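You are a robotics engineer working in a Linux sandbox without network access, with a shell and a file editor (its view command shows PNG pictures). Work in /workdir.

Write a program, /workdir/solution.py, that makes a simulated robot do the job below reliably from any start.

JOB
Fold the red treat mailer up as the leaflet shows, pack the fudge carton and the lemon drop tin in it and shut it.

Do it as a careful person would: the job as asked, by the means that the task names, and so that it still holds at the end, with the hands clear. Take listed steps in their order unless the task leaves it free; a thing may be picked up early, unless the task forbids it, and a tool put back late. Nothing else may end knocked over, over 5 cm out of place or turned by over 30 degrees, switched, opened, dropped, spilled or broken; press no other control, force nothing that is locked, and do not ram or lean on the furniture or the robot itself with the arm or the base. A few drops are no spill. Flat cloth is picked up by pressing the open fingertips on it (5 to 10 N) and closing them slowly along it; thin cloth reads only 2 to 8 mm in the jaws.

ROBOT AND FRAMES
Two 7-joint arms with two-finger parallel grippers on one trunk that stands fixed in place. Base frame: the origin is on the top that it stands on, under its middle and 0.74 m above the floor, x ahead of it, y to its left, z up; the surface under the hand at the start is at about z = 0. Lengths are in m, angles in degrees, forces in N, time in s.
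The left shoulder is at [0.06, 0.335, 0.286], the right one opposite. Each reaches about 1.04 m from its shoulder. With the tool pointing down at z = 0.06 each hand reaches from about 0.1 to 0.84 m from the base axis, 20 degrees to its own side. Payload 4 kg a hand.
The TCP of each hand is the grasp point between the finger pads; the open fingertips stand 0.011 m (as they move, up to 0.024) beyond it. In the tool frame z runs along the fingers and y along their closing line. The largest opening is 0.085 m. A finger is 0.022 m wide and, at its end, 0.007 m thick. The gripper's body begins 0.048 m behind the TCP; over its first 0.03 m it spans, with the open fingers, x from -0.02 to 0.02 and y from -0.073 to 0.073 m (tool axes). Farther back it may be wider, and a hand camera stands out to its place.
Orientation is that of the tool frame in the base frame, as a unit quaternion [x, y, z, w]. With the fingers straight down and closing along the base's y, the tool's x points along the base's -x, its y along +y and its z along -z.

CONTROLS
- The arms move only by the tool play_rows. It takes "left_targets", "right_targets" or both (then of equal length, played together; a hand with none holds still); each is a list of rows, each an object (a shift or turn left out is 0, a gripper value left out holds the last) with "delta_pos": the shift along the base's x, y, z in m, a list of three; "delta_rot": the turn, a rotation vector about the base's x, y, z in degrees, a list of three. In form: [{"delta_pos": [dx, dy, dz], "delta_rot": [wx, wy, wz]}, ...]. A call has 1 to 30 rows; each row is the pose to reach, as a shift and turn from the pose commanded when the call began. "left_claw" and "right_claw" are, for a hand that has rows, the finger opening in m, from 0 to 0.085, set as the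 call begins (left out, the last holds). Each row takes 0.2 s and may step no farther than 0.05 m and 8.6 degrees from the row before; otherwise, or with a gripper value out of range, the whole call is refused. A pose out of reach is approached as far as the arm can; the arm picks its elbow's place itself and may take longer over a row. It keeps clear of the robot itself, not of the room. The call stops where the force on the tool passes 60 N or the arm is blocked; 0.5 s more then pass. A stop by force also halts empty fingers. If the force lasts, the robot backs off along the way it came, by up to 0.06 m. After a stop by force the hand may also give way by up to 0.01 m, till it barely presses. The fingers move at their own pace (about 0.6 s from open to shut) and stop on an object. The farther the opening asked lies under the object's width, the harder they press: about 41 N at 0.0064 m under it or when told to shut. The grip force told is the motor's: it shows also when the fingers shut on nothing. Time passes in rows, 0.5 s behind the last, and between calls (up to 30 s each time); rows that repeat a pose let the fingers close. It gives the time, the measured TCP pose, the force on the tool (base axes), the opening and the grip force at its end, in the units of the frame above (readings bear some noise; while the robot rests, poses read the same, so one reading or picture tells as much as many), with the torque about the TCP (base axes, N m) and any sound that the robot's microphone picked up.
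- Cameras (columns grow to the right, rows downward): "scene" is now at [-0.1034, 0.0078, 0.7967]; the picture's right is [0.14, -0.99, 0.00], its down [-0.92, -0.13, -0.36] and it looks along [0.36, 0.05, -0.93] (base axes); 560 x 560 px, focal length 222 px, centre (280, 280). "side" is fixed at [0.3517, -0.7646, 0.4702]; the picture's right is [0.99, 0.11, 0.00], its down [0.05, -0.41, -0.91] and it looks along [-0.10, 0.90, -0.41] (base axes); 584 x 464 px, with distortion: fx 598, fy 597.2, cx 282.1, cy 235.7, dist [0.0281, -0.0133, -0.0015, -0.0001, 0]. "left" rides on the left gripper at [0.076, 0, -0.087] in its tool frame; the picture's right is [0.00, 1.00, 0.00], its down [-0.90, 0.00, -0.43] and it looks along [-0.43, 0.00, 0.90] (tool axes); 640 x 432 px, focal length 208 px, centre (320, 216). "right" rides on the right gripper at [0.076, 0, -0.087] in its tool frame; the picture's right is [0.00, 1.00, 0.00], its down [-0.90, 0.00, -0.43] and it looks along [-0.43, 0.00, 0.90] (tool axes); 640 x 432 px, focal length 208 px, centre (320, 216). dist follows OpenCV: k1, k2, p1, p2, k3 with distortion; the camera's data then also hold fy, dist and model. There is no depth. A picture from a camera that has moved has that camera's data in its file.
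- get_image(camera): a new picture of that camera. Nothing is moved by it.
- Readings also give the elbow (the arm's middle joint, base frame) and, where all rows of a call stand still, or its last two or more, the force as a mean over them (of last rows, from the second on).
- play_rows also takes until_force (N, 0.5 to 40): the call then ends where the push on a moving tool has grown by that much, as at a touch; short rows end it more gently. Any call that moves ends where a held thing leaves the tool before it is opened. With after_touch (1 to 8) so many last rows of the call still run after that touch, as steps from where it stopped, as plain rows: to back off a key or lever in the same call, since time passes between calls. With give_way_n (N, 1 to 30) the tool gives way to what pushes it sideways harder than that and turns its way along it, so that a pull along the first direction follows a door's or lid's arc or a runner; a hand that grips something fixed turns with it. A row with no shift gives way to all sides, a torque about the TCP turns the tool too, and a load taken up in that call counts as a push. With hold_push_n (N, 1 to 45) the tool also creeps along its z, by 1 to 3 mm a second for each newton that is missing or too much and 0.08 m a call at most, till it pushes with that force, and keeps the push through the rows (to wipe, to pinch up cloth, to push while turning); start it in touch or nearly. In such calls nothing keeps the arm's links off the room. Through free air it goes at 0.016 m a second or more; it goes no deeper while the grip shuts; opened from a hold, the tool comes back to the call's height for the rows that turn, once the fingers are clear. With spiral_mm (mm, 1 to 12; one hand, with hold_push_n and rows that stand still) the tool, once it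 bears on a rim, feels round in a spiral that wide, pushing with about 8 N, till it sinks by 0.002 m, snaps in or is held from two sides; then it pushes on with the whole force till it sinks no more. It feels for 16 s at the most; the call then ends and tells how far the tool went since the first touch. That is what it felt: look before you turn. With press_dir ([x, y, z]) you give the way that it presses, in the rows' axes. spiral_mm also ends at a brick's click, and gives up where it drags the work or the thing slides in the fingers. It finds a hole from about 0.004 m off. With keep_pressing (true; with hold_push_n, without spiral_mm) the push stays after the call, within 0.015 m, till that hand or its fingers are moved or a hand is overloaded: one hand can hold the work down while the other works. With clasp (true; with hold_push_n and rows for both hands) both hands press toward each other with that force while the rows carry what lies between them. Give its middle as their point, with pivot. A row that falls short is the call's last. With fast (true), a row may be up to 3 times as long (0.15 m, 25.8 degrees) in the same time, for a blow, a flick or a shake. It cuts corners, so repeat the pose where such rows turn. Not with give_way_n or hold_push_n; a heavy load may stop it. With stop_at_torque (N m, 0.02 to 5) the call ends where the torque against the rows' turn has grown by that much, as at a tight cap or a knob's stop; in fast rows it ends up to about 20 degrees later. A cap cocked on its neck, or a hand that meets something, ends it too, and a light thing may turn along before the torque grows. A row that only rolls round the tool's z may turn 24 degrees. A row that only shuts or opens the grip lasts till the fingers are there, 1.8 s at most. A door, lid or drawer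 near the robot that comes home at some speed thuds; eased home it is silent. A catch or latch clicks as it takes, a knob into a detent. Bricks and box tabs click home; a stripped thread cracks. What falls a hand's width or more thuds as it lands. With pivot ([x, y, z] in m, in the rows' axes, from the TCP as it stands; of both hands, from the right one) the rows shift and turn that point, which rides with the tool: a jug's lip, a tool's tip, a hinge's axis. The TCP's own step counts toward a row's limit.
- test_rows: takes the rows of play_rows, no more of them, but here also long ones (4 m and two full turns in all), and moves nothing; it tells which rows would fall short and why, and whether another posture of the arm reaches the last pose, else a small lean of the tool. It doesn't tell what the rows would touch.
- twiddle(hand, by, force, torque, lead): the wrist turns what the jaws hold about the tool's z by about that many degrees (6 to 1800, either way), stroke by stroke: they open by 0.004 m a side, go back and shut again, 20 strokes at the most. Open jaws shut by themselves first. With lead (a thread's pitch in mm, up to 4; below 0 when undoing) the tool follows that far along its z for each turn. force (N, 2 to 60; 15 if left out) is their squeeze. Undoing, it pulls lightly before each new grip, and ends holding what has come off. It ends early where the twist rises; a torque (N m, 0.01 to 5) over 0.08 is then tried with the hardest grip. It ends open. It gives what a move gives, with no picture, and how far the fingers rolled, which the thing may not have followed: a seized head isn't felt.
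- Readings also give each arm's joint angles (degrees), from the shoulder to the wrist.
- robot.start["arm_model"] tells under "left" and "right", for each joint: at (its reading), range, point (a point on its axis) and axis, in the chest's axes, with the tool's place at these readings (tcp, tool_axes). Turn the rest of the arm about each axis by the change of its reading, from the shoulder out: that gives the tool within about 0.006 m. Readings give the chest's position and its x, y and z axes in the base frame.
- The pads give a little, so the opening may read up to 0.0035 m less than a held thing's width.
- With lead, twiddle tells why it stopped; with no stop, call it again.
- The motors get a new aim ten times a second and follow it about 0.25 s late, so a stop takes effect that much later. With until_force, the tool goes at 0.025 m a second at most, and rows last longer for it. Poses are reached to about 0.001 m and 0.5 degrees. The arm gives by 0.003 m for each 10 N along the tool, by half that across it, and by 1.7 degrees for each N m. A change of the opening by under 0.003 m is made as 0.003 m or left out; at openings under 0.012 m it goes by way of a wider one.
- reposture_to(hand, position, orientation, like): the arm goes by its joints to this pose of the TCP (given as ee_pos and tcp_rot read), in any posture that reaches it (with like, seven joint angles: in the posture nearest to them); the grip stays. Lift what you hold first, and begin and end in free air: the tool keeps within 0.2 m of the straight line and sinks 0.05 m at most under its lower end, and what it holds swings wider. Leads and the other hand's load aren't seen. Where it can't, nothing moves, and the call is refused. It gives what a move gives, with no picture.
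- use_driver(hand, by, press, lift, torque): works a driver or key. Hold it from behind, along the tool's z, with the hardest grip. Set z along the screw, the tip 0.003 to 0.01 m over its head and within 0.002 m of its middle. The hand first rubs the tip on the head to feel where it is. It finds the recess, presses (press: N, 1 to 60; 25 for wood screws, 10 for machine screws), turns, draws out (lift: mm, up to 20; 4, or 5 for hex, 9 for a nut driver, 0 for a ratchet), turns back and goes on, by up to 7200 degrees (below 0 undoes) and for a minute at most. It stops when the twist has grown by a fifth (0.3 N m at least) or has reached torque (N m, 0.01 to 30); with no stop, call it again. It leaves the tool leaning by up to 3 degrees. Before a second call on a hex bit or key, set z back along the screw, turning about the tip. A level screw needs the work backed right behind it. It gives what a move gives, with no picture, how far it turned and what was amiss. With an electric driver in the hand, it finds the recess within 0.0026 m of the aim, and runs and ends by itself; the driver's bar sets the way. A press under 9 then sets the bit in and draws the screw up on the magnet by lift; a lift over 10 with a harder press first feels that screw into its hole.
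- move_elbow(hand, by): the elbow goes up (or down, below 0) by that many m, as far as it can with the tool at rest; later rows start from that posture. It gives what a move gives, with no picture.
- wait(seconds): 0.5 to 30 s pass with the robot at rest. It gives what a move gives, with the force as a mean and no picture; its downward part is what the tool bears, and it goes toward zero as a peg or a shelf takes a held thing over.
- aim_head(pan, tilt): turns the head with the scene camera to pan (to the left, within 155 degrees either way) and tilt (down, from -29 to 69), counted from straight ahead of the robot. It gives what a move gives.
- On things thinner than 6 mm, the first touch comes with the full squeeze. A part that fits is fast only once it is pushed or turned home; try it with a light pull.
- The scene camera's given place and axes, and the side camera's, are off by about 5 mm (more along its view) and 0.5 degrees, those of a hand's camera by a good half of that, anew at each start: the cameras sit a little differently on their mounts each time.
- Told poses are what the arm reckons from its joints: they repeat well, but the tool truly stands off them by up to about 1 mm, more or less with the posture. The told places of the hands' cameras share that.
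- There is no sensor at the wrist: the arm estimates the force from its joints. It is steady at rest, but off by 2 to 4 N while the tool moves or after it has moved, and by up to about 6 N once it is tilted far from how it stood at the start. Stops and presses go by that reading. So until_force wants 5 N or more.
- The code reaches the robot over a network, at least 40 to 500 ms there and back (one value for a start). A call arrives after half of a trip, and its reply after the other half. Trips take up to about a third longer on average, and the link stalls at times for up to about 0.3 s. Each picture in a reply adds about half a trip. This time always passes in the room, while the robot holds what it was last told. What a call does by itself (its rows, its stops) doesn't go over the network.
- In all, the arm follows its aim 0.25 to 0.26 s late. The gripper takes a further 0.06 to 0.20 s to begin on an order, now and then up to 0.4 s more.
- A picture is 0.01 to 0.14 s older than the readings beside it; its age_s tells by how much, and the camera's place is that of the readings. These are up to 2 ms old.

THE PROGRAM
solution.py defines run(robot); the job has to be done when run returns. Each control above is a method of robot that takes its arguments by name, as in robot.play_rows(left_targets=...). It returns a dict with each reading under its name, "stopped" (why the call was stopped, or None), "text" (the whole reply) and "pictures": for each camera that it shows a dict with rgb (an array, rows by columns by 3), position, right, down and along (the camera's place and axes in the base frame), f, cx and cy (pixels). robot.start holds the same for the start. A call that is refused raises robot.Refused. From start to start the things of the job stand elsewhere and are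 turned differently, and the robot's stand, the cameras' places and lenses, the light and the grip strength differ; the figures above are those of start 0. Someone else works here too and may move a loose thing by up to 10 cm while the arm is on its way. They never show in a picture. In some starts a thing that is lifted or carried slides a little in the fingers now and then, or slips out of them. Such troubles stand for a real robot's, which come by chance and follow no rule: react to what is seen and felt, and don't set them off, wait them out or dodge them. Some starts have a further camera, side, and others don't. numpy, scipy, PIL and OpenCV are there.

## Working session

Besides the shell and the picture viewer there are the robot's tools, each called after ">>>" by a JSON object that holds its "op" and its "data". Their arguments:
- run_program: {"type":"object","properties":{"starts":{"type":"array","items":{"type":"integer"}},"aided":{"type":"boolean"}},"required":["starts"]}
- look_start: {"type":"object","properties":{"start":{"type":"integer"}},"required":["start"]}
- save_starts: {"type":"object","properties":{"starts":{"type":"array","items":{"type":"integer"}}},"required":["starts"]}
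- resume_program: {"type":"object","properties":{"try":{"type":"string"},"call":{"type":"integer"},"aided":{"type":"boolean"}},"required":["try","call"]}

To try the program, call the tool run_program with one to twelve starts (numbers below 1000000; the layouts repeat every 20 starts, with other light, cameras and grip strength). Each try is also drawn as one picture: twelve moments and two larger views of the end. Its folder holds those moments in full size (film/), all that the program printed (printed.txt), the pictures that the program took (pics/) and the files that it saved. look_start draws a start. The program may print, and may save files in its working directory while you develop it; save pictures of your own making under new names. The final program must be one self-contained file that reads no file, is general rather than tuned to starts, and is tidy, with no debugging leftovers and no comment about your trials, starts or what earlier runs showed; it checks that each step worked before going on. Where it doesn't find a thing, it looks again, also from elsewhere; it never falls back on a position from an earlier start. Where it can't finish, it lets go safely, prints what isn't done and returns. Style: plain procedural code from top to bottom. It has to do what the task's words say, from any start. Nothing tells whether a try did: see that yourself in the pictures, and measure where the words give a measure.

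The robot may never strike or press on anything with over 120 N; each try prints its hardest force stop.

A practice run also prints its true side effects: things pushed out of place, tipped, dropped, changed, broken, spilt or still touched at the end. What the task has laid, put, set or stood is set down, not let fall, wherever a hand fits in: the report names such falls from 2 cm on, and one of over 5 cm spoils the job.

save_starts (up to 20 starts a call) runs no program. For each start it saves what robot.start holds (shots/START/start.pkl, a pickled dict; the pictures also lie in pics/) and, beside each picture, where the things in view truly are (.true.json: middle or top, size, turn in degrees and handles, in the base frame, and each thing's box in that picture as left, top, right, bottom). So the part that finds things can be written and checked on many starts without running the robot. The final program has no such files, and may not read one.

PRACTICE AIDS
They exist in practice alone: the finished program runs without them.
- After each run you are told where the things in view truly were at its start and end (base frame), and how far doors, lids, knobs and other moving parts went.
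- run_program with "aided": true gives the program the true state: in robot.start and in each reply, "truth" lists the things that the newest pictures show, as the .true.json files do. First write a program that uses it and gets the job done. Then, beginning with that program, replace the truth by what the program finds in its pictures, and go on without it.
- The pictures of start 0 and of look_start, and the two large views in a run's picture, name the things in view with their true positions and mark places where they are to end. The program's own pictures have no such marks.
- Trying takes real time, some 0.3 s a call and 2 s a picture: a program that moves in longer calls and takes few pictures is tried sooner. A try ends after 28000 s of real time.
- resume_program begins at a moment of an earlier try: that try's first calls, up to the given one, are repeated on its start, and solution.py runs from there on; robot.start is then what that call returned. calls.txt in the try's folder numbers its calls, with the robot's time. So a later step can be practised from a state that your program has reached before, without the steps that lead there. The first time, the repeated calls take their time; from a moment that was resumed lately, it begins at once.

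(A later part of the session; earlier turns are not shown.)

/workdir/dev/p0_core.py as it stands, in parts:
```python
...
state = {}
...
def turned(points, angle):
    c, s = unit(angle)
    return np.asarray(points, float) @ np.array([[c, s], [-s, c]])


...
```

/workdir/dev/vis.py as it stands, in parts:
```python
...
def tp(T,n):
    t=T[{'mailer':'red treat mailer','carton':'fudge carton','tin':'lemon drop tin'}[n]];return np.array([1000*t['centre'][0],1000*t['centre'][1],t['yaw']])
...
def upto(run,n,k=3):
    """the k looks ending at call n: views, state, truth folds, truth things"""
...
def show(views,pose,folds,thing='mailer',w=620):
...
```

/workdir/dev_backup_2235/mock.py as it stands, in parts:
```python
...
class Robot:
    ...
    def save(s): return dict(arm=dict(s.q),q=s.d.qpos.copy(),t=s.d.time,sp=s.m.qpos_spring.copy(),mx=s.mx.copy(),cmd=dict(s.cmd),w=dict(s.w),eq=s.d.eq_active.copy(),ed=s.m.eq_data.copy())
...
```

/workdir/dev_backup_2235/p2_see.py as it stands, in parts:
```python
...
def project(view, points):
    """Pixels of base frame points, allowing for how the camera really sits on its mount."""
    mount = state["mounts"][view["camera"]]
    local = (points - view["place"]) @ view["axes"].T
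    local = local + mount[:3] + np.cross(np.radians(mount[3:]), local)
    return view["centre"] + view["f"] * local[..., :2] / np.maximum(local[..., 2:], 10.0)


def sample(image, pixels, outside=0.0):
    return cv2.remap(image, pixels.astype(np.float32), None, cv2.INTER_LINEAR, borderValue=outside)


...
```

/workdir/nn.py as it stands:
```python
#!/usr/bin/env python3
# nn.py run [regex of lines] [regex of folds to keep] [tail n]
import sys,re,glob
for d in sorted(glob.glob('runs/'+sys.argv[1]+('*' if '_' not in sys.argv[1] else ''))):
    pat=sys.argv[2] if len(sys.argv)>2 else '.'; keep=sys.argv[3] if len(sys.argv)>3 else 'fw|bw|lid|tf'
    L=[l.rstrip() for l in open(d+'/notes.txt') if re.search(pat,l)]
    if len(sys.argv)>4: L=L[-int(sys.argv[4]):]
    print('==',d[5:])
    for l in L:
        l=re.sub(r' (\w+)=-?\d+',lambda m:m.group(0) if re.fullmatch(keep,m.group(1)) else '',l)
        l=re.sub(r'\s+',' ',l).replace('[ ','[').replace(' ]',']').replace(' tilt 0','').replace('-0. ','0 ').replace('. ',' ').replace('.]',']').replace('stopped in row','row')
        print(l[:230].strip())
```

>>> {"op": "run_program", "data": {"starts": [2,18,7,14], "aided": true}}

```text
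start 2: the program ran to its end; ended at 533 s after 326 calls; force stops 1, the hardest at 81 N; side effects: none; picture: runs/069_start2/film.png
truly, at the start (base frame, m): red treat mailer middle [0.272, -0.136, 0.002], turned 63.0 degrees; fudge carton middle [0.098, 0.208, 0.009], turned 16.0 degrees; red treat mailer inside top [0.269, -0.134, 0.003], turned 63.0 degrees; lemon drop tin middle [0.201, 0.141, 0.009], turned -149.0 degrees; red treat mailer right inner wall middle [0.358, 0.029, 0.002], turned to -0.0 degrees (shut 90.0, open 0.0); red treat mailer front wall middle [0.343, -0.173, 0.002], turned to 0.0 degrees (shut 90.0, open 0.0); red treat mailer right front ear middle [0.394, -0.073, 0.002], turned to -0.0 degrees (shut 90.0, open 0.0); red treat mailer right wall top middle [0.344, 0.001, 0.002], turned to -0.0 degrees (shut 90.0, open 0.0); red treat mailer right outer wall middle [0.329, -0.027, 0.002], turned to -0.0 degrees (shut 90.0, open 0.0); red treat mailer left front ear middle [0.291, -0.272, 0.002], turned to -0.0 degrees (shut 90.0, open 0.0); red treat mailer right back ear middle [0.254, 0.0, 0.002], turned to 0.0 degrees (shut 90.0, open 0.0); red treat mailer left outer wall middle [0.216, -0.245, 0.002], turned to -0.0 degrees (shut 90.0, open 0.0); red treat mailer right lid wing middle [0.178, 0.029, 0.002], turned to 0.0 degrees (shut 90.0, open 0.0); red treat mailer left wall top middle [0.201, -0.274, 0.002], turned to -0.0 degrees (shut 90.0, open 0.0); red treat mailer back wall middle [0.201, -0.099, 0.002], turned to -0.0 degrees (shut 90.0, open 0.0); red treat mailer left inner wall middle [0.186, -0.301, 0.002], turned to -0.0 degrees (shut 90.0, open 0.0)
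truly, at the end (base frame, m): red treat mailer middle [0.428, 0.056, 0.002], turned 116.0 degrees; fudge carton middle [0.388, 0.073, 0.012], turned 116.0 degrees; red treat mailer inside top [0.425, 0.054, 0.003], turned 116.0 degrees; lemon drop tin middle [0.336, 0.319, 0.009], turned -98.0 degrees; red treat mailer tuck flap middle [0.392, 0.039, 0.181], turned to 30.1 degrees (shut 90.0, open 0.0); red treat mailer lid middle [0.381, 0.033, 0.11], turned to 0.6 degrees (shut 90.0, open 0.0); red treat mailer right lid wing middle [0.336, 0.126, 0.11], turned to -0.7 degrees (shut 90.0, open 0.0); red treat mailer left lid wing middle [0.426, -0.06, 0.11], turned to -0.3 degrees (shut 90.0, open 0.0); red treat mailer right wall top middle [0.389, 0.137, 0.06], turned to 85.8 degrees (shut 90.0, open 0.0); red treat mailer back wall middle [0.381, 0.034, 0.031], turned to 89.2 degrees (shut 90.0, open 0.0); red treat mailer right inner wall middle [0.391, 0.134, 0.032], turned to 93.4 degrees (shut 90.0, open 0.0); red treat mailer left wall top middle [0.467, -0.025, 0.06], turned to 85.8 degrees (shut 90.0, open 0.0); red treat mailer right back ear middle [0.363, 0.125, 0.029], turned to 89.4 degrees (shut 90.0, open 0.0); red treat mailer right outer wall middle [0.388, 0.14, 0.031], turned to 89.5 degrees (shut 90.0, open 0.0); red treat mailer right front ear middle [0.415, 0.15, 0.029], turned to 89.4 degrees (shut 90.0, open 0.0); red treat mailer front wall middle [0.475, 0.079, 0.03], turned to 89.2 degrees (shut 90.0, open 0.0)
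truly, parts that move: red treat mailer right inner wall turns from 90 (shut) to 0 (open) degrees: -0 at the start, -0 to 110.9 on the way, 93.4 at the end; red treat mailer front wall turns from 90 (shut) to 0 (open) degrees: 0 at the start, 0 to 146.2 on the way, 89.2 at the end; red treat mailer right front ear turns from 90 (shut) to 0 (open) degrees: -0 at the start, -27.5 to 159.4 on the way, 89.4 at the end; red treat mailer right wall top turns from 90 (shut) to 0 (open) degrees: -0 at the start, -0.8 to 99 on the way, 85.8 at the end; red treat mailer right outer wall turns from 90 (shut) to 0 (open) degrees: -0 at the start, -0.3 to 90.4 on the way, 89.5 at the end; red treat mailer left front ear turns from 90 (shut) to 0 (open) degrees: -0 at the start, -27.5 to 159.3 on the way, 89.4 at the end; red treat mailer right back ear turns from 90 (shut) to 0 (open) degrees: 0 at the start, -8.5 to 148.6 on the way, 89.4 at the end; red treat mailer left outer wall turns from 90 (shut) to 0 (open) degrees: -0 at the start, -0 to 90.4 on the way, 89.5 at the end
Stopped because the left hand was stopped: stopped in row 1 (left hand): the force on the tool passed its limit at 81 N (the readings are from after the stop); the commanded pose is now the measured one. Not done: packing the carton and the tin, shutting the lid.

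start 18: the program ran to its end; ended at 525 s after 339 calls; force stops 1, the hardest at 77 N; side effects: none; picture: runs/069_start18/film.png
truly, at the start (base frame, m): red treat mailer middle [0.546, 0.045, 0.002], turned 155.0 degrees; fudge carton middle [0.248, -0.135, 0.009], turned -148.0 degrees; red treat mailer inside top [0.545, 0.042, 0.003], turned 155.0 degrees; lemon drop tin middle [0.225, 0.217, 0.009], turned 30.0 degrees; red treat mailer right front ear middle [0.477, 0.164, 0.002], turned to -0.0 degrees (shut 90.0, open 0.0); mailer leaflet middle [0.48, -0.33, 0.133], turned 180.0 degrees; red treat mailer tuck flap middle [0.448, -0.168, 0.002], turned to -0.0 degrees (shut 90.0, open 0.0); red treat mailer lid middle [0.48, -0.099, 0.002], turned to -0.0 degrees (shut 90.0, open 0.0); red treat mailer right wall top middle [0.406, 0.11, 0.002], turned to -0.0 degrees (shut 90.0, open 0.0); red treat mailer right inner wall middle [0.377, 0.124, 0.002], turned to -0.0 degrees (shut 90.0, open 0.0); red treat mailer right outer wall middle [0.435, 0.097, 0.002], turned to -0.0 degrees (shut 90.0, open 0.0); red treat mailer right lid wing middle [0.386, -0.056, 0.002], turned to 0.0 degrees (shut 90.0, open 0.0); red treat mailer front wall middle [0.58, 0.118, 0.002], turned to 0.0 degrees (shut 90.0, open 0.0); red treat mailer left lid wing middle [0.573, -0.143, 0.002], turned to 0.0 degrees (shut 90.0, open 0.0); red treat mailer back wall middle [0.513, -0.028, 0.002], turned to -0.0 degrees (shut 90.0, open 0.0); red treat mailer right back ear middle [0.411, 0.021, 0.002], turned to 0.0 degrees (shut 90.0, open 0.0)
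truly, at the end (base frame, m): red treat mailer middle [0.465, 0.116, 0.002], turned 114.0 degrees; fudge carton middle [0.426, 0.131, 0.012], turned -66.0 degrees; red treat mailer inside top [0.461, 0.114, 0.003], turned 114.0 degrees; lemon drop tin middle [0.336, 0.362, 0.009], turned 71.0 degrees; red treat mailer tuck flap middle [0.44, 0.105, 0.167], turned to 72.2 degrees (shut 90.0, open 0.0); red treat mailer lid middle [0.418, 0.095, 0.11], turned to 1.1 degrees (shut 90.0, open 0.0); red treat mailer right lid wing middle [0.376, 0.189, 0.11], turned to -0.1 degrees (shut 90.0, open 0.0); red treat mailer left lid wing middle [0.459, 0.001, 0.11], turned to -0.2 degrees (shut 90.0, open 0.0); red treat mailer right wall top middle [0.428, 0.199, 0.06], turned to 90.6 degrees (shut 90.0, open 0.0); red treat mailer back wall middle [0.417, 0.095, 0.031], turned to 89.4 degrees (shut 90.0, open 0.0); red treat mailer right inner wall middle [0.43, 0.195, 0.031], turned to 88.7 degrees (shut 90.0, open 0.0); red treat mailer left wall top middle [0.501, 0.034, 0.06], turned to 90.6 degrees (shut 90.0, open 0.0); red treat mailer right back ear middle [0.401, 0.187, 0.029], turned to 89.4 degrees (shut 90.0, open 0.0); red treat mailer right outer wall middle [0.427, 0.202, 0.031], turned to 89.5 degrees (shut 90.0, open 0.0); red treat mailer front wall middle [0.511, 0.137, 0.03], turned to 90.7 degrees (shut 90.0, open 0.0); red treat mailer right front ear middle [0.454, 0.21, 0.029], turned to 89.4 degrees (shut 90.0, open 0.0)
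truly, parts that move: red treat mailer right front ear turns from 90 (shut) to 0 (open) degrees: -0 at the start, -27.1 to 161.1 on the way, 89.4 at the end; red treat mailer tuck flap turns from 90 (shut) to 0 (open) degrees: -0 at the start, -0.8 to 131.9 on the way, 72.2 at the end; red treat mailer lid turns from 90 (shut) to 0 (open) degrees: -0 at the start, -14.2 to 10.2 on the way, 1.1 at the end; red treat mailer right wall top turns from 90 (shut) to 0 (open) degrees: -0 at the start, -0.9 to 99 on the way, 90.6 at the end; red treat mailer right inner wall turns from 90 (shut) to 0 (open) degrees: -0 at the start, -0 to 110.5 on the way, 88.7 at the end; red treat mailer right outer wall turns from 90 (shut) to 0 (open) degrees: -0 at the start, -0.5 to 90.5 on the way, 89.5 at the end; red treat mailer right lid wing turns from 90 (shut) to 0 (open) degrees: 0 at the start, -0.3 to 0.4 on the way, -0.1 at the end; red treat mailer front wall turns from 90 (shut) to 0 (open) degrees: 0 at the start, 0 to 146.1 on the way, 90.7 at the end
Stopped because the left hand was stopped: stopped in row 2 (left hand): the force on the tool passed its limit at 77 N (the readings are from after the stop); the commanded pose is now the measured one. Not done: packing the carton and the tin, shutting the lid.

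start 7: the program ran to its end; ended at 600 s after 398 calls; force stops 0; side effects: none; picture: runs/069_start7/film.png
truly, at the start (base frame, m): red treat mailer middle [0.375, 0.115, 0.002], turned 40.0 degrees; fudge carton middle [0.456, -0.075, 0.009], turned 88.0 degrees; red treat mailer inside top [0.372, 0.118, 0.003], turned 40.0 degrees; lemon drop tin middle [0.208, -0.129, 0.009], turned -114.0 degrees; red treat mailer right back ear middle [0.41, 0.248, 0.002], turned to 0.0 degrees (shut 90.0, open 0.0); red treat mailer right outer wall middle [0.468, 0.194, 0.002], turned to -0.0 degrees (shut 90.0, open 0.0); red treat mailer right wall top middle [0.493, 0.215, 0.002], turned to -0.0 degrees (shut 90.0, open 0.0); red treat mailer back wall middle [0.323, 0.177, 0.002], turned to -0.0 degrees (shut 90.0, open 0.0); red treat mailer right inner wall middle [0.517, 0.236, 0.002], turned to -0.0 degrees (shut 90.0, open 0.0); red treat mailer right lid wing middle [0.35, 0.304, 0.002], turned to 0.0 degrees (shut 90.0, open 0.0); red treat mailer right front ear middle [0.512, 0.128, 0.002], turned to -0.0 degrees (shut 90.0, open 0.0); mailer leaflet middle [0.669, 0.186, 0.133], turned -95.0 degrees; red treat mailer lid middle [0.272, 0.237, 0.002], turned to -0.0 degrees (shut 90.0, open 0.0); red treat mailer front wall middle [0.427, 0.054, 0.002], turned to 0.0 degrees (shut 90.0, open 0.0); red treat mailer left front ear middle [0.34, -0.018, 0.002], turned to -0.0 degrees (shut 90.0, open 0.0); red treat mailer left back ear middle [0.238, 0.103, 0.002], turned to 0.0 degrees (shut 90.0, open 0.0)
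truly, at the end (base frame, m): red treat mailer middle [0.397, -0.014, 0.002], turned -179.0 degrees; fudge carton middle [0.425, -0.015, 0.012], turned -2.0 degrees; red treat mailer inside top [0.397, -0.018, 0.003], turned -179.0 degrees; lemon drop tin middle [0.348, -0.015, 0.012], turned -169.0 degrees; red treat mailer right wall top middle [0.307, -0.015, 0.059], turned to 91.8 degrees (shut 90.0, open 0.0); red treat mailer back wall middle [0.397, -0.065, 0.031], turned to 91.2 degrees (shut 90.0, open 0.0); red treat mailer lid middle [0.397, -0.014, 0.057], turned to 91.5 degrees (shut 90.0, open 0.0); red treat mailer right back ear middle [0.307, -0.043, 0.029], turned to 89.5 degrees (shut 90.0, open 0.0); red treat mailer right lid wing middle [0.316, -0.016, 0.036], turned to 93.7 degrees (shut 90.0, open 0.0); red treat mailer front wall middle [0.396, 0.038, 0.03], turned to 89.2 degrees (shut 90.0, open 0.0); red treat mailer tuck flap middle [0.396, 0.035, 0.029], turned to 88.1 degrees (shut 90.0, open 0.0); red treat mailer right inner wall middle [0.31, -0.015, 0.031], turned to 87.5 degrees (shut 90.0, open 0.0); red treat mailer right outer wall middle [0.303, -0.015, 0.031], turned to 89.5 degrees (shut 90.0, open 0.0); red treat mailer right front ear middle [0.306, 0.014, 0.029], turned to 89.4 degrees (shut 90.0, open 0.0); red treat mailer left wall top middle [0.487, -0.013, 0.059], turned to 92.6 degrees (shut 90.0, open 0.0); red treat mailer left back ear middle [0.487, -0.042, 0.029], turned to 89.5 degrees (shut 90.0, open 0.0)
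truly, parts that move: red treat mailer right back ear turns from 90 (shut) to 0 (open) degrees: 0 at the start, -10.5 to 147.6 on the way, 89.5 at the end; red treat mailer right outer wall turns from 90 (shut) to 0 (open) degrees: -0 at the start, -0.2 to 90.5 on the way, 89.5 at the end; red treat mailer right wall top turns from 90 (shut) to 0 (open) degrees: -0 at the start, -0.7 to 98.7 on the way, 91.8 at the end; red treat mailer back wall turns from 90 (shut) to 0 (open) degrees: -0 at the start, -0 to 141.2 on the way, 91.2 at the end; red treat mailer right inner wall turns from 90 (shut) to 0 (open) degrees: -0 at the start, -0 to 110.9 on the way, 87.5 at the end; red treat mailer right lid wing turns from 90 (shut) to 0 (open) degrees: 0 at the start, -2.5 to 165.9 on the way, 93.7 at the end; red treat mailer right front ear turns from 90 (shut) to 0 (open) degrees: -0 at the start, -25.9 to 161.2 on the way, 89.4 at the end; red treat mailer lid turns from 90 (shut) to 0 (open) degrees: -0 at the start, -17.2 to 91.5 on the way, 91.5 at the end
The mailer is folded, packed and shut.

start 14: the program ran to its end; ended at 725 s after 431 calls; force stops 0; side effects: none; picture: runs/069_start14/film.png
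truly, at the start (base frame, m): red treat mailer middle [0.362, -0.13, 0.002], turned 122.0 degrees; fudge carton middle [0.378, -0.386, 0.009], turned -95.0 degrees; red treat mailer inside top [0.359, -0.132, 0.003], turned 122.0 degrees; lemon drop tin middle [0.223, -0.417, 0.009], turned 44.0 degrees; mailer leaflet middle [0.639, -0.118, 0.133], turned -92.0 degrees; red treat mailer front wall middle [0.43, -0.087, 0.002], turned to 0.0 degrees (shut 90.0, open 0.0); red treat mailer left front ear middle [0.489, -0.183, 0.002], turned to -0.0 degrees (shut 90.0, open 0.0); red treat mailer right front ear middle [0.369, 0.007, 0.002], turned to -0.0 degrees (shut 90.0, open 0.0); red treat mailer left outer wall middle [0.428, -0.234, 0.002], turned to -0.0 degrees (shut 90.0, open 0.0); red treat mailer right outer wall middle [0.297, -0.027, 0.002], turned to -0.0 degrees (shut 90.0, open 0.0); red treat mailer left wall top middle [0.445, -0.261, 0.002], turned to -0.0 degrees (shut 90.0, open 0.0); red treat mailer back wall middle [0.294, -0.173, 0.002], turned to -0.0 degrees (shut 90.0, open 0.0); red treat mailer right wall top middle [0.279, 0.001, 0.002], turned to -0.0 degrees (shut 90.0, open 0.0); red treat mailer left inner wall middle [0.462, -0.287, 0.002], turned to -0.0 degrees (shut 90.0, open 0.0); red treat mailer left back ear middle [0.355, -0.267, 0.002], turned to 0.0 degrees (shut 90.0, open 0.0); red treat mailer right back ear middle [0.235, -0.077, 0.002], turned to 0.0 degrees (shut 90.0, open 0.0)
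truly, at the end (base frame, m): red treat mailer middle [0.397, -0.009, 0.002], turned -179.0 degrees; fudge carton middle [0.432, -0.024, 0.012], turned -178.0 degrees; red treat mailer inside top [0.397, -0.013, 0.003], turned -179.0 degrees; lemon drop tin middle [0.348, -0.002, 0.012], turned 68.0 degrees; red treat mailer tuck flap middle [0.396, 0.038, 0.055], turned to 97.7 degrees (shut 90.0, open 0.0); red treat mailer lid middle [0.397, -0.013, 0.07], turned to 79.0 degrees (shut 90.0, open 0.0); red treat mailer right wall top middle [0.307, -0.011, 0.06], turned to 90.8 degrees (shut 90.0, open 0.0); red treat mailer right lid wing middle [0.315, -0.01, 0.049], turned to 89.8 degrees (shut 90.0, open 0.0); red treat mailer back wall middle [0.398, -0.061, 0.031], turned to 89.1 degrees (shut 90.0, open 0.0); red treat mailer front wall middle [0.396, 0.043, 0.03], turned to 89.3 degrees (shut 90.0, open 0.0); red treat mailer right front ear middle [0.306, 0.018, 0.029], turned to 89.4 degrees (shut 90.0, open 0.0); red treat mailer right inner wall middle [0.311, -0.011, 0.031], turned to 88.5 degrees (shut 90.0, open 0.0); red treat mailer right outer wall middle [0.303, -0.011, 0.031], turned to 89.5 degrees (shut 90.0, open 0.0); red treat mailer left wall top middle [0.487, -0.007, 0.059], turned to 91.8 degrees (shut 90.0, open 0.0); red treat mailer left lid wing middle [0.478, -0.006, 0.049], turned to 91.9 degrees (shut 90.0, open 0.0); red treat mailer left back ear middle [0.488, -0.037, 0.029], turned to 89.4 degrees (shut 90.0, open 0.0)
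truly, parts that move: red treat mailer front wall turns from 90 (shut) to 0 (open) degrees: 0 at the start, 0 to 147.5 on the way, 89.3 at the end; red treat mailer left front ear turns from 90 (shut) to 0 (open) degrees: -0 at the start, -30.4 to 161.4 on the way, 89.4 at the end; red treat mailer right front ear turns from 90 (shut) to 0 (open) degrees: -0 at the start, -30.4 to 162 on the way, 89.4 at the end; red treat mailer left outer wall turns from 90 (shut) to 0 (open) degrees: -0 at the start, -0 to 90.5 on the way, 89.5 at the end; red treat mailer right outer wall turns from 90 (shut) to 0 (open) degrees: -0 at the start, -0.1 to 90.5 on the way, 89.5 at the end; red treat mailer left wall top turns from 90 (shut) to 0 (open) degrees: -0 at the start, -0 to 99.2 on the way, 91.8 at the end; red treat mailer back wall turns from 90 (shut) to 0 (open) degrees: -0 at the start, -0 to 139.5 on the way, 89.1 at the end; red treat mailer right wall top turns from 90 (shut) to 0 (open) degrees: -0 at the start, -0.6 to 99.1 on the way, 90.8 at the end
The mailer is folded, packed and shut.
```

```bash
cd /workdir && python3 nn.py 069 'FOLD|GIVEUP|OVERR|in box|SLIP' 'fw|bw|lid|tf' | cut -c1-150
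```

```text
== 069_start14
120 #60 FOLD fw~90 | off 0.6 -0.5 -0.1 fw=88
149 #78 FOLD tf~50 | off -1.0 -1.0 -0.2 fw=88 tf=52
209 #102 FOLD bw~85 | off 3.1 -1.6 -0.3 bw=82 fw=88 tf=31
245 #123 FOLD lbe~5 [882 968 0] | off -1.1 -0.3 -0.2 bw=76 fw=90
245 #123 FOLD lfe~-10 [283 0 5] | off -1.1 -0.3 -0.2 bw=76 fw=90
270 #135 FOLD lbe~85 [0 355 1444] | off -0.7 -0.3 -0.6 bw=72 fw=90
270 #135 FOLD lfe~85 [0 320 321] | off -0.7 -0.3 -0.6 bw=72 fw=90
291 #150 FOLD rbe~5 [1087 1120 0] | off 0.0 -0.1 -0.1 bw=72 fw=90
291 #150 FOLD rfe~-10 [121 0 6] | off 0.0 -0.1 -0.1 bw=72 fw=90
316 #162 FOLD rbe~85 [0 370 1457] | off -0.0 0.0 -0.0 bw=73 fw=90
316 #162 FOLD rfe~5 [0 309 288] | off -0.0 0.0 -0.0 bw=73 fw=90
> OVERRIDE front ear+
356 #186 FOLD low~50 | off -1.0 1.5 0.7 bw=91 tf=30
395 #208 FOLD row~50 | off 0.2 -0.2 0.0 lid=2 tf=30
525 #292 in box carton [-27.3 17.9 171]
552 #308 in box tin [54.6 14.2 -0]
566 #320 in box tin [57.8 14.7 0]
579 #331 in box tin [57.7 13.1 -0]
591 #342 in box tin [54.8 7.6 0]
603 #354 in box tin [43.3 -3.3 0.2]
616 #366 in box tin [54 3.2 -0]
639 #379 FOLD llw~0 [842 784 0] | off -2.4 0.5 -0.1 tilt 2 f(-35 16 z15 a1) l(49 -6 z14 a67) lid=-2 tf=56
> OVERRIDE wing-
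674 #400 FOLD rlw~30 [0 657 234] | off -1.3 0.0 0.4 tilt 1 f(-36 16 z13 a1) l(48 -7 z12 a66) lid=-2 tf=2
> OVERRIDE wing+
724 #431 FOLD lid~80 | off -0.7 -1.6 -0.5 f(-35 16 z12 a1) l(49 -8 z12 a67) bw=89 fw=89 lid=79 tf=98
== 069_start18
29 #20 SLIPPED L d[0 0 0] z53.8 F[-2 2 1]
145 #95 FOLD fw~85 | off 1.9 0.3 0.7 fw=87
172 #114 FOLD tf~55 | off 1.9 1.2 0.3 fw=87 tf=55
228 #138 FOLD bw~85 | off 1.0 -1.0 0.0 bw=82 fw=87 tf=31
260 #159 FOLD lbe~5 [885 973 0] | off 1.2 -1.2 0.1 bw=77 fw=90
260 #159 FOLD lfe~-10 [115 0 0] | off 1.2 -1.2 0.1 bw=77 fw=90
283 #171 FOLD lbe~85 [0 362 1416] | off 0.7 -1.3 0.1 bw=74 fw=90
283 #171 FOLD lfe~5 [0 293 273] | off 0.7 -1.3 0.1 bw=74 fw=90
> OVERRIDE front ear-
299 #186 FOLD rbe~5 [1032 1132 0] | off 0.8 -1.2 0.1 bw=73 fw=90
299 #186 FOLD rfe~-10 [173 2 0] | off 0.8 -1.2 0.1 bw=73 fw=90
323 #198 FOLD rbe~85 [0 389 1456] | off 0.4 -1.2 0.2 bw=75 fw=90
323 #198 FOLD rfe~5 [0 317 300] | off 0.4 -1.2 0.2 bw=75 fw=90
> OVERRIDE front ear+
358 #222 FOLD low~55 | off 2.0 -1.7 0.3 bw=88 lid=3 tf=31
394 #244 FOLD row~50 | off 1.3 0.2 0.1 lid=2 tf=31
514 #335 GIVEUP the left hand was stopped: row 2 (left hand): the force on the tool passed its limit at 77 N (the readings are from after the stop); t
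== 069_start2
117 #73 FOLD fw~90 | off 1.1 1.6 0.1 fw=87
145 #90 FOLD tf~55 | off 0.4 -0.0 0.0 fw=87 tf=53
202 #113 FOLD bw~85 | off 0.9 -0.3 0.3 bw=82 fw=87 tf=30
238 #134 FOLD lbe~5 [840 975 0] | off 0.8 -1.7 -0.1 bw=77 fw=90
238 #134 FOLD lfe~-10 [112 0 5] | off 0.8 -1.7 -0.1 bw=77 fw=90
263 #146 FOLD lbe~85 [0 348 1442] | off 0.7 -1.7 -0.1 bw=73 fw=89
263 #146 FOLD lfe~5 [0 327 306] | off 0.7 -1.7 -0.1 bw=73 fw=89
> OVERRIDE front ear-
282 #161 FOLD rbe~5 [990 1050 0] | off 0.3 -0.6 -0.0 bw=73 fw=89
282 #161 FOLD rfe~-10 [102 2 0] | off 0.3 -0.6 -0.0 bw=73 fw=89
307 #173 FOLD rbe~85 [0 355 1361] | off 0.8 -1.0 0.2 bw=74 fw=90
307 #173 FOLD rfe~5 [0 296 287] | off 0.8 -1.0 0.2 bw=74 fw=90
> OVERRIDE front ear+
343 #197 FOLD low~50 | off 1.1 -1.5 0.4 bw=90 tf=30
381 #219 FOLD row~50 | off 1.1 -1.1 -0.2 lid=3 tf=30
523 #322 GIVEUP the left hand was stopped: row 1 (left hand): the force on the tool passed its limit at 81 N (the readings are from after the stop); t
== 069_start7
114 #72 FOLD fw~85 | off 0.6 2.4 1.0 fw=87
141 #91 FOLD tf~55 | off 1.3 1.3 0.3 fw=87 tf=54
196 #114 FOLD bw~85 | off -0.3 -0.3 0.5 bw=83 fw=87 tf=31
229 #135 FOLD lbe~5 [799 933 0] | off -0.7 0.5 0.2 bw=78 fw=90
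229 #135 FOLD lfe~-10 [140 11 0] | off -0.7 0.5 0.2 bw=78 fw=90
252 #147 FOLD lbe~85 [0 367 1460] | off -0.9 0.4 0.1 bw=74 fw=90
252 #147 FOLD lfe~5 [0 346 334] | off -0.9 0.4 0.1 bw=74 fw=90
> OVERRIDE front ear-
269 #162 FOLD rbe~5 [961 1079 0] | off 1.0 0.5 0.2 tilt 1 bw=73 fw=90
269 #162 FOLD rfe~-10 [92 2 0] | off 1.0 0.5 0.2 tilt 1 bw=73 fw=90
293 #174 FOLD rbe~85 [0 351 1393] | off 0.5 0.2 0.2 tilt 1 bw=75 fw=89
293 #174 FOLD rfe~5 [0 305 282] | off 0.5 0.2 0.2 tilt 1 bw=75 fw=89
> OVERRIDE front ear+
327 #198 FOLD low~55 | off 1.5 -0.8 0.6 bw=90 lid=2 tf=31
362 #220 FOLD row~50 | off 0.5 1.4 -0.2 lid=2 tf=31
469 #303 in box carton [-29.8 16.4 171]
480 #314 in box carton [-27.9 0.5 0]
504 #330 in box tin [49.4 6.7 0]
524 #344 FOLD llw~0 [1037 847 0] | off 1.3 1.0 0.0 f(-28 4 z12 a-1) l(48 5 z12 a11) tf=53
> OVERRIDE wing-
553 #365 FOLD rlw~30 [0 500 134] | off 0.6 -0.2 0.2 f(-28 3 z12 a-2) l(48 3 z12 a10) lid=-2
> OVERRIDE wing+
600 #398 FOLD lid~90 | off -2.0 -0.7 0.8 f(-28 1 z12 a-3) l(49 0 z12 a10) bw=91 fw=89 lid=92 tf=88
```

```bash
cd /workdir && python3 nn.py 069_start2 . 'lid' 42 | cut -c1-170;  python3 nn.py 069_start18 . 'lid' 30 | cut -c1-170
```

```text
== 069_start2
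> OVERRIDE front ear+
307 #176 LOC [90 40 43] moved [0 0 -0] bw~73 lid~0 | off 0.8 -1.0 0.2
315 #179 lid gripped 3.0 L d[0 0.6 -0.4] z144.3 F[1 0 1]
320 #185 LOC [88 27 50] moved [-1.1 4.5 -0.4] | off 0.1 -0.5 0.4
322 #186 lid moved L d[0.7 -0.5 3.5] z145.6 F[-1 0 10]
335 #192 lid moved L d[-0.4 0.5 2.4] z146.4 F[-1 0 10]
341 #193 curled R d[-0.2 0.5 0] z48.3 F[-4 5 2]
343 #197 FOLD low~50 | off 1.1 -1.5 0.4
352 #200 lid gripped 3.3 R d[0.3 -0.3 -0.1] z146.9 F[-1 1 1]
353 #201 lid moved L d[-0.7 0.6 -0.6] z146.4 F[-2 1 1]
357 #207 LOC [81 66 41] moved [-0.2 2.1 0.2] | off 1.2 -0.1 -0.2 lid=2
360 #208 lid moved R d[0.1 0.3 3.3] z145.4 F[-1 3 9]
373 #214 lid moved R d[-0.2 -0.1 2.7] z146.7 F[-4 1 9]
379 #215 curled L d[0 -0.4 0] z48.3 F[0 -1 2]
381 #219 FOLD row~50 | off 1.1 -1.1 -0.2 lid=3
397 #229 half 30.0 L d[0.3 0.4 0.4] z61.2 F[0 1 3]
406 #235 down 9.2 L d[0.4 1.7 8.8] z43.3 F[-6 4 20] 0
412 #240 pressed L d[0.4 -1.5 11] z86.1 F[-4 2 23] 1
418 #244 lid moved R d[-0.2 -0.5 0] z147.1 F[-4 0 4]
422 #250 LOC [96 30 55] moved [-0.7 -0.5 -0.2] | off 0.7 -1.5 0.2
440 #260 half 29.6 R d[0.5 0.2 0.2] z61.0 F[-1 0 2]
448 #266 down 9.2 R d[0.5 0 8.9] z43.4 F[-7 1 21] 1
455 #271 pressed R d[0.2 1.9 10.2] z86.4 F[-8 0 25] 2
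459 #277 LOC [93 70 65] moved [-0.1 -0.7 0] lid~0 | off 0.8 -0.8 0.2
467 #280 lid gripped 3.0 R d[-0.4 0.5 0] z147.1 F[-2 2 2]
473 #285 LOC [90 30 40] moved [-2 2.8 0.4] | off 1.1 -2.4 -0.4
476 #286 lid moved R d[0.3 -0.5 -0.5] z136.7 F[-2 2 1]
480 #288 near carton 64.7 [68.4] [-0.5 0 -2] [-2.2 -1.2 1.2]
485 #291 picked 42.2 0 -0.0 L d[0.1 0 -0.8] z24.4 F[0 -1 -1]
> #293 row 4 (left hand): the force on the tool changed by as much as was as
492 #294 lowered L d[0 0 0] z37.9 F[-1 0 1] | off 2.2 -14.0 -0.4 tilt 9 f(27 14 z22 a0) lid=-11
499 #297 lid moved R d[0.2 -0.4 0.5] z147.4 F[-3 1 4]
499 #300 LOC [91 49 43] moved [0.9 -2.9 -1.1] | off 0.3 -1.7 -0.2 f(28 18 z12 a1)
499 #301 near carton 5.7 [0] [4.1 6 -18.8] [4.1 6 -18.8]
502 #305 items carton 38.4 [1 4.5 11]
506 #309 items carton 49.8 [174.5 289.5 74]
509 #310 lid moved R d[0.4 -0.5 -0.6] z136.4 F[-2 4 1]
512 #312 near carton 17.4 [17] [50.5 331.5 47] [41.4 330.1 45.9]
516 #316 items carton 68.9 [5.5 1.5 -7]
520 #318 near carton 46.5 [0] [-5 6 2] [-5 6 2]
> #321 row 1 (left hand): the force on the tool passed its limit at 81 N (th
523 #322 GIVEUP the left hand was stopped: row 1 (left hand): the force on the tool passed its limit at 81 N (the readings are from after the stop); the commanded pose is
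== 069_start18
371 #232 LOC [73 63 32] moved [1.7 0.8 -0.1] | off -0.7 0.2 0.1 lid=2
373 #233 lid moved R d[0.4 0.1 3] z145.1 F[-4 0 9]
386 #239 lid moved R d[-0.6 0 2.6] z146.6 F[-6 0 7]
392 #240 curled L d[-0.2 -0.3 0.5] z48.8 F[-1 0 3]
394 #244 FOLD row~50 | off 1.3 0.2 0.1 lid=2
407 #254 half 30.4 L d[-0.1 0.3 0.7] z61.5 F[0 1 3]
> #256 row 1 (left hand): the held thing left the tool; the commanded pose i
417 #261 down 9.2 L d[0 1.1 9.3] z43.8 F[-4 3 19] 0
423 #266 pressed L d[0.3 -1.6 11.3] z86.1 F[-3 0 24] 1
428 #270 lid moved R d[0.3 -0.4 0] z147.1 F[-4 -1 2]
432 #276 LOC [79 9 54] moved [-2.7 0.6 -0.4] | off 2.7 -0.6 0.4
449 #286 half 29.9 R d[0.1 0.3 0.9] z61.7 F[-4 3 3]
456 #292 down 9.2 R d[0.1 0.9 8.6] z43.1 F[-7 1 17] 1
462 #297 pressed R d[0.8 1.5 11.6] z86.5 F[-7 1 22] 2
466 #303 LOC [90 62 75] moved [1.6 0.3 0.2] lid~0 | off 1.1 -0.9 0.2
474 #306 lid gripped 2.7 R d[1.1 0.2 0.2] z147.3 F[-4 1 3]
480 #311 LOC [85 40 31] moved [-0.7 1 -0.4] | off 0.7 -1.0 0.4
482 #312 lid moved R d[0.1 0.2 0.1] z137.3 F[-1 1 1]
486 #314 near carton 76.6 [78.9] [-1 -0.5 0] [-1.7 0 0]
490 #317 picked 42.0 0 0.0 L d[0.2 0 -0.5] z24.7 F[-1 0 1]
> #319 row 4 (left hand): the force on the tool changed by as much as was as
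497 #320 lowered L d[0 0 0] z35.3 F[-2 1 3] | off 0.6 -10.8 0.4 tilt 7 f(28 10 z20 a-1) lid=-14
504 #323 lid moved R d[-0.2 -0.3 0.4] z147.8 F[-3 0 3]
504 #326 LOC [86 49 32] moved [0.1 -0.2 0.2] | off 0.5 -0.8 0.2 f(28 17 z12 a-1)
504 #327 near carton 14.4 [10.5] [-1 1.2 -8.2] [-2.1 -0.3 -1.4]
507 #331 items carton 77.8 [2 6 3]
510 #332 lid moved R d[-0.9 0.9 0] z137.5 F[-2 0 1]
> #334 row 2 (left hand): the force on the tool passed its limit at 77 N (th
514 #335 GIVEUP the left hand was stopped: row 2 (left hand): the force on the tool passed its limit at 77 N (the readings are from after the stop); the commanded pose is
> #339 SHORT left 4 stops so far: 1, the hardest at 77 N
```

```bash
cd /workdir && python3 nn.py 069_start14 . 'lid|tf' 84 | grep -v "lid moved" | cut -c1-150
```

```text
== 069_start14
370 #196 LOC [68 57 46] moved [-2.2 1.2 -0] | off 0.2 0.8 0.0 lid=2 tf=30
392 #204 curled L d[0.3 -0.5 0.2] z48.5 F[-2 -4 1]
395 #208 FOLD row~50 | off 0.2 -0.2 0.0 lid=2 tf=30
412 #218 half 30.7 L d[-0.1 -0.1 0.7] z61.5 F[1 -3 3]
> #221 row 1 (left hand): the held thing left the tool; the commanded pose i
421 #225 down 9.5 L d[0.7 0 7.6] z42.1 F[-1 2 14] 1
428 #230 pressed L d[-0.1 -1.2 11.3] z86.2 F[-4 -2 23] 1
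438 #240 LOC [84 5 41] moved [1.8 -0.8 0.1] | off -1.8 0.8 -0.1 tf=30
457 #250 half 30.5 R d[-0.1 -1.2 -0] z60.8 F[-1 0 1]
466 #256 down 9.5 R d[0 -2.3 7.5] z42.0 F[-3 -2 18] 1
472 #261 pressed R d[0.2 0.5 11.1] z86.2 F[-5 0 23] 2
476 #267 LOC [86 53 74] moved [-1.6 1.2 0.1] lid~0 | off -0.3 -0.4 -0.2 tf=30
486 #270 lid gripped 2.7 L d[0.4 -0.6 0.6] z147.7 F[2 -2 0]
492 #275 LOC [67 24 27] moved [1.4 -0.1 -0.1] | off -1.4 0.1 0.1 tf=30
501 #278 near carton 64.1 [22.7] [-0.5 1 -4] [-1.2 0.1 -0.3]
507 #281 picked 43.2 0 -0.0 R d[-0.9 -0.5 0.4] z25.6 F[-2 1 0]
> #284 row 4 (right hand): the force on the tool changed by as much as was a
517 #285 lowered R d[0 0 0] z35.9 F[1 3 1] | off -1.2 -9.8 0.1 tilt 6 f(-27 11 z19 a3) lid=-14 tf=30
525 #291 LOC [82 28 35] moved [-0.1 -1 0.8] | off -0.9 0.2 -0.7 f(-27 17 z12 a1) tf=30
525 #292 near carton 39.0 [14] [0.1 0.2 -9.3] [1.5 2.3 -10.9]
525 #292 in box carton [-27.3 17.9 171]
532 #295 near tin 83.8 [100] [-1 2.5 -0] [-0.7 1.3 -0]
537 #298 picked 50.5 0 0.0 R d[-0.4 1.1 -0.4] z23.4 F[0 1 -1]
> #300 row 3 (right hand): the force on the tool changed by as much as was a
545 #301 lowered R d[0 0 0] z41.4 F[1 0 1] | off -1.7 -7.8 0.3 tilt 4 f(-27 21 z14 a0) l(53 8 z26 a71) lid=-16 tf=30
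552 #307 LOC [82 24 43] moved [0.4 -0.6 0.4] | off -1.2 0.8 -0.1 f(-27 20 z12 a0) l(53 7 z12 a71) tf=30
552 #308 near tin 83.0 [38.9] [-1.3 2.3 -0] [-4.7 5.4 -0]
552 #308 in box tin [54.6 14.2 -0]
566 #319 LOC [68 17 42] moved [-2.3 1.4 -0.6] | off 0.6 0.3 0.5 tilt 1 f(-27 20 z13 a0) l(53 7 z13 a72) tf=54
566 #320 near tin 84.3 [38.9] [0 3.3 -0] [-4.4 6.9 -0]
566 #320 in box tin [57.8 14.7 0]
579 #330 LOC [62 14 39] moved [-0.7 0.8 -0.1] | off 1.0 0.4 0.6 tilt 2 f(-29 20 z14 a0) l(51 5 z13 a70) lid=-2 tf=53
579 #331 near tin 84.0 [38.9] [-1 2.5 -0] [-3.9 7.9 -0]
579 #331 in box tin [57.7 13.1 -0]
591 #341 LOC [66 13 28] moved [1.1 0.4 0.3] | off -0.6 1.0 0.3 tilt 2 f(-33 17 z15 a1) l(48 1 z14 a67) lid=-3 tf=53
591 #342 near tin 83.3 [47.2] [-1.9 3.6 -0] [-1.2 9.2 -0]
591 #342 in box tin [54.8 7.6 0]
603 #353 LOC [68 12 29] moved [0.8 -0.8 0.4] | off -1.0 0.9 -0.1 tilt 2 f(-36 16 z15 a1) l(43 -5 z13 a67) lid=-3 tf=56
603 #354 near tin 81.8 [100] [-0.8 3.5 -0] [-0.2 1.7 -0]
603 #354 in box tin [43.3 -3.3 0.2]
616 #365 LOC [68 11 32] moved [-0.7 0.2 -0.2] | off -0.3 0.7 0.1 tilt 2 f(-36 16 z15 a2) l(49 -4 z13 a67) lid=-3 tf=56
616 #366 near tin 80.3 [44.4] [-0.7 2 -0] [-4.1 7.5 -0]
616 #366 in box tin [54 3.2 -0]
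625 #371 LOC [70 24 8] moved [1.4 0.5 0.1] | off -2.4 1.5 -1.1 tilt 3 f(-35 15 z15 a2) l(49 -4 z14 a68) lid=-3 tf=56
636 #374 wing R d[0.4 0 1.2] z118.1 F[0 2 -1]
639 #379 FOLD llw~0 [842 784 0] | off -2.4 0.5 -0.1 tilt 2 f(-35 16 z15 a1) l(49 -6 z14 a67) lid=-2 tf=56
> OVERRIDE wing-
647 #383 straight | off -2.4 0.5 -1.1 tilt 2 f(-36 15 z15 a2) l(48 -5 z14 a67) lid=-2 tf=20
655 #386 lid gripped 3.2 R d[0.7 0 1.2] z162.6 F[1 0 3]
659 #392 LOC [69 45 34] moved [-0.7 1 -0.4] | off -1.3 0.0 0.4 tilt 1 f(-35 16 z13 a1) l(49 -6 z13 a66) lid=-2 tf=2
670 #395 wing L d[0.7 0.3 -0] z116.9 F[6 -2 0]
674 #400 FOLD rlw~30 [0 657 234] | off -1.3 0.0 0.4 tilt 1 f(-36 16 z13 a1) l(48 -7 z12 a66) lid=-2 tf=2
> OVERRIDE wing+
682 #405 LOC [72 38 31] moved [-0.7 -1.6 -0.6] | off -0.3 0.6 0.6 tilt 1 f(-36 15 z13 a1) l(48 -7 z12 a67) lid=-2 tf=2
688 #411 LOC [79 40 63] moved [-0.6 -2.8 2.2] lid~1 tf~18 | off -0.7 0.4 -0.5 f(-36 15 z12 a2) l(49 -8 z12 a67) tf=20
694 #413 backed L d[0.3 0.1 0.3] z54.8 F[2 -3 0] R d[0.2 0.3 0.8] z47.3 F[-2 2 0]
696 #415 lowered L d[0.4 -0.1 0.2] z54.7 F[3 0 0] R d[1.2 -0.7 2.9] z62.6 F[2 -1 2] | off -0.7 -2.6 -0.5 f(-36 16 z12 a2) l(49 -8 z12 a67) lid=49 tf=2
702 #418 guided L d[0.7 1.9 0.5] z92.6 F[4 1 1] R d[0.5 -0.5 1.1] z60.8 F[0 -2 1] | off 0.3 0.4 -0.5 f(-37 15 z12 a2) l(48 -9 z12 a67) lid=52 tf=117
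704 #420 entered L d[0.1 1.9 -2] z84.0 F[2 0 0] R d[0.7 0.8 4.1] z65.1 F[-2 -1 7] | off -0.6 1.4 -0.5 f(-36 15 z12 a2) l(49 -9 z12 a67) lid=65 tf=108
720 #427 home L d[1.9 -0.8 22.8] z102.2 F[-7 5 51] R d[0.7 0.2 0.6] z53.0 F[0 0 0] | off -1.7 0.4 -0.5 f(-35 15 z12 a1) l(50 -9 z11 a67) lid=80 tf=97
724 #431 FOLD lid~80 | off -0.7 -1.6 -0.5 f(-35 16 z12 a1) l(49 -8 z12 a67) lid=79 tf=98
```

```bash
cd /workdir && cat > x.py <<'E'
import sys; sys.path.insert(0,'dev')
from vis import *
R=[]
for run,n in (('069_start2',301),('069_start18',327),('069_start14',292),('069_start14',308),('069_start7',303),('069_start7',330)):
    v,F,T=upto(run,n,1);R.append(v[0]['rgb'].astype(np.uint8))
Image.fromarray(np.vstack([np.hstack(R[:3]),np.hstack(R[3:])])).save('v.png')
E
python3 x.py
```

```text
(no output)
```

View /workdir/v.png

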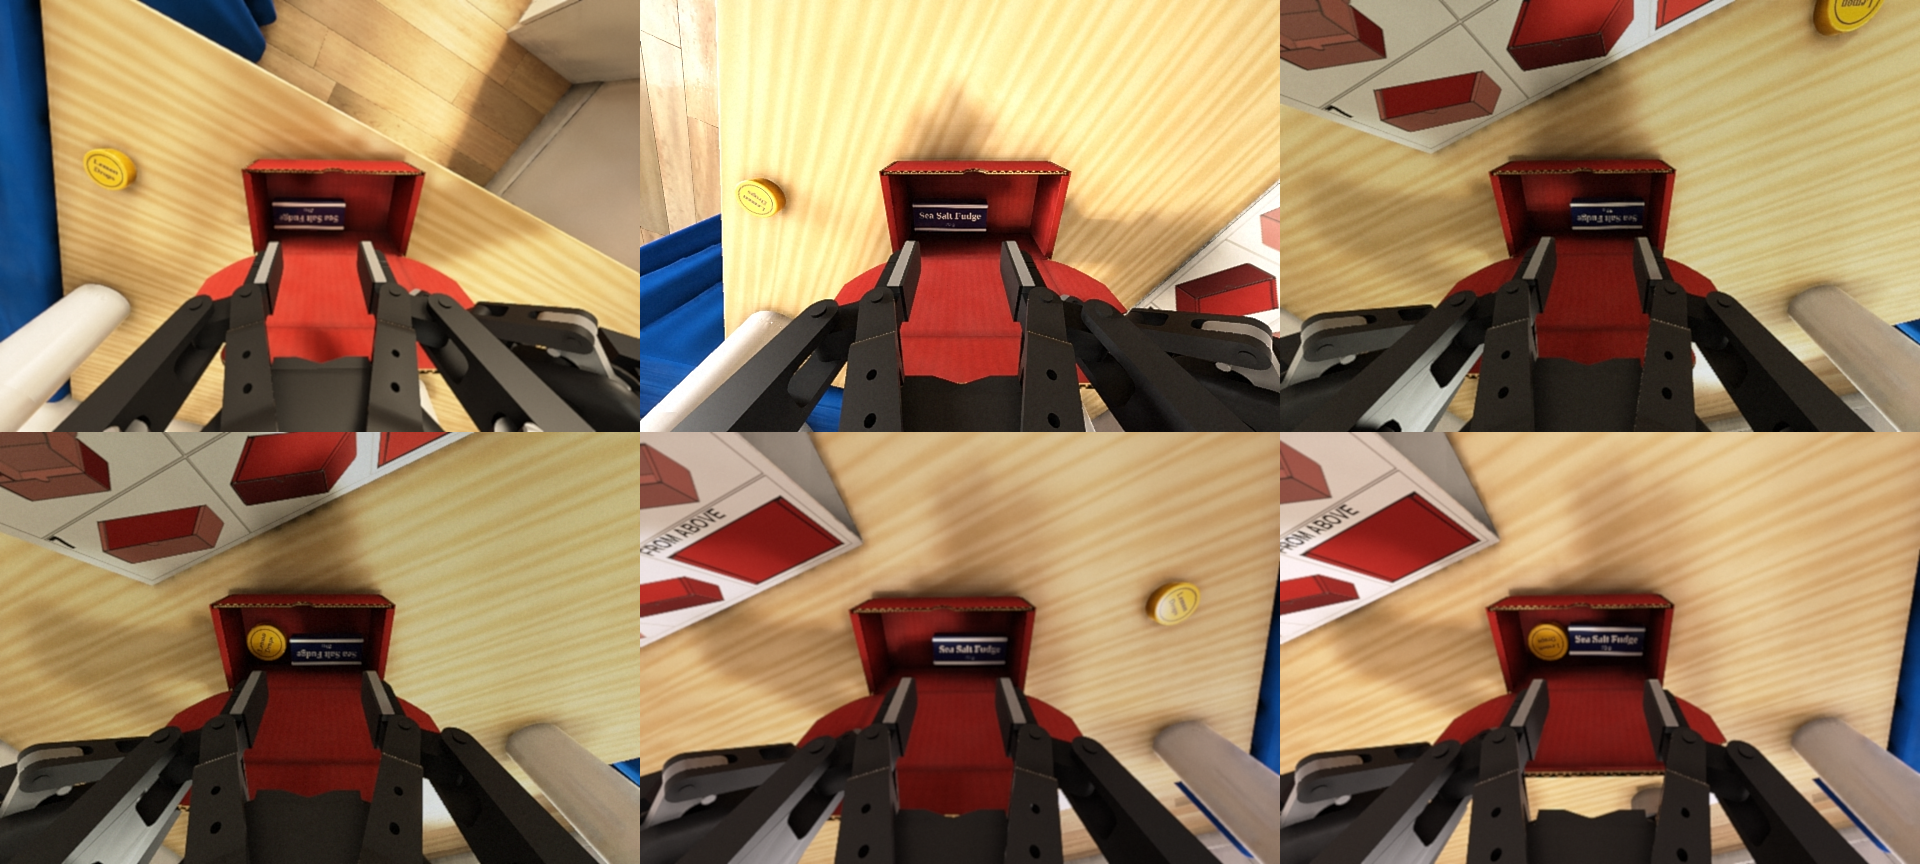

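```bash
cd /workdir && cat > x.py <<'E'
import sys; sys.path.insert(0,'dev')
from vis import *
R=[]
for run,n in (('069_start7',344),('069_start7',365),('069_start14',431)):
    v,F,T=upto(run,n);print({k:round(a) for k,a in state['folds'].items()},{k:round(a) for k,a in F.items()})
    R.append(show(v,state['box'],{**state['folds'],**({'lid':90} if n==431 else {})}))
Image.fromarray(np.vstack(R)).save('v.png')
for run,n in (('069_start2',301),('069_start18',327),('069_start14',308),('069_start7',330)):
    v,F,T=upto(run,n,1);v=v[0];m=tp(T,'mailer');s=''
    def col(p): return np.median(sample(v['rgb'],project(v,np.array(p))[None])[0],axis=0).astype(int)
    g=np.array([(x,y) for x in range(-8,9,2) for y in range(-8,9,2)],float)
    for nm in('carton','tin'):
        p=tp(T,nm);s+=' %s %s'%(nm,[col(np.c_[p[:2]+turned(g*(4,.2)+(0,o) if nm=='carton' else g,p[2]),np.full(len(g),21)]).tolist() for o in((-11,11) if nm=='carton' else (0,))])
    s+=' floor %s'%[col(np.c_[m[:2]+turned(g*(6,.3)+(0,o),m[2]),np.full(len(g),3)]).tolist() for o in(-30,40)]
    print(s)
E
python3 x.py
```

```text
{'front': 87, 'front ear+': 90, 'front ear-': 90, 'tuck': 30, 'back': 90, 'back ear-': 85, 'back ear+': 85, 'lid': 0, 'top-': 94, 'inner-': 86, 'outer-': 90, 'top+': 94, 'inner+': 86, 'outer+': 90} {'wing+': 0, 'tuck': 53, 'lid': -1, 'wing-': 90, 'top+': 92, 'top-': 93, 'back ear+': 89, 'inner+': 87, 'outer+': 90, 'outer-': 90, 'back ear-': 89, 'inner-': 86}
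{'front': 87, 'front ear+': 90, 'front ear-': 90, 'tuck': 25, 'back': 90, 'back ear-': 85, 'back ear+': 85, 'lid': 0, 'top-': 94, 'inner-': 86, 'outer-': 90, 'top+': 94, 'inner+': 86, 'outer+': 90, 'wing-': 90} {'wing-': 90, 'tuck': 2, 'lid': -2, 'wing+': 94, 'top+': 92, 'top-': 93, 'outer+': 90, 'back ear+': 90, 'inner+': 87, 'back ear-': 90, 'front ear+': 89, 'inner-': 86}
{'front': 87, 'front ear+': 90, 'front ear-': 85, 'tuck': 90, 'back': 90, 'back ear-': 85, 'back ear+': 85, 'lid': 2, 'top-': 94, 'inner-': 86, 'outer-': 90, 'top+': 94, 'inner+': 86, 'outer+': 90, 'wing-': 90, 'wing+': 90} {'tuck': 98, 'lid': 79, 'top+': 91, 'wing+': 90, 'back': 89, 'front': 89, 'front ear+': 89, 'inner+': 88, 'outer+': 90, 'top-': 92, 'wing-': 92, 'back ear-': 89}
 carton [[55, 32, 36], [36, 15, 24]] tin [[213, 172, 52]] floor [[108, 24, 19], [42, 13, 21]]
 carton [[25, 11, 25], [25, 11, 25]] tin [[250, 238, 128]] floor [[66, 15, 11], [34, 11, 20]]
 carton [[11, 9, 19], [6, 4, 11]] tin [[133, 94, 18]] floor [[35, 7, 5], [7, 4, 11]]
 carton [[12, 8, 25], [32, 27, 37]] tin [[124, 73, 13]] floor [[95, 25, 20], [11, 2, 1]]
```

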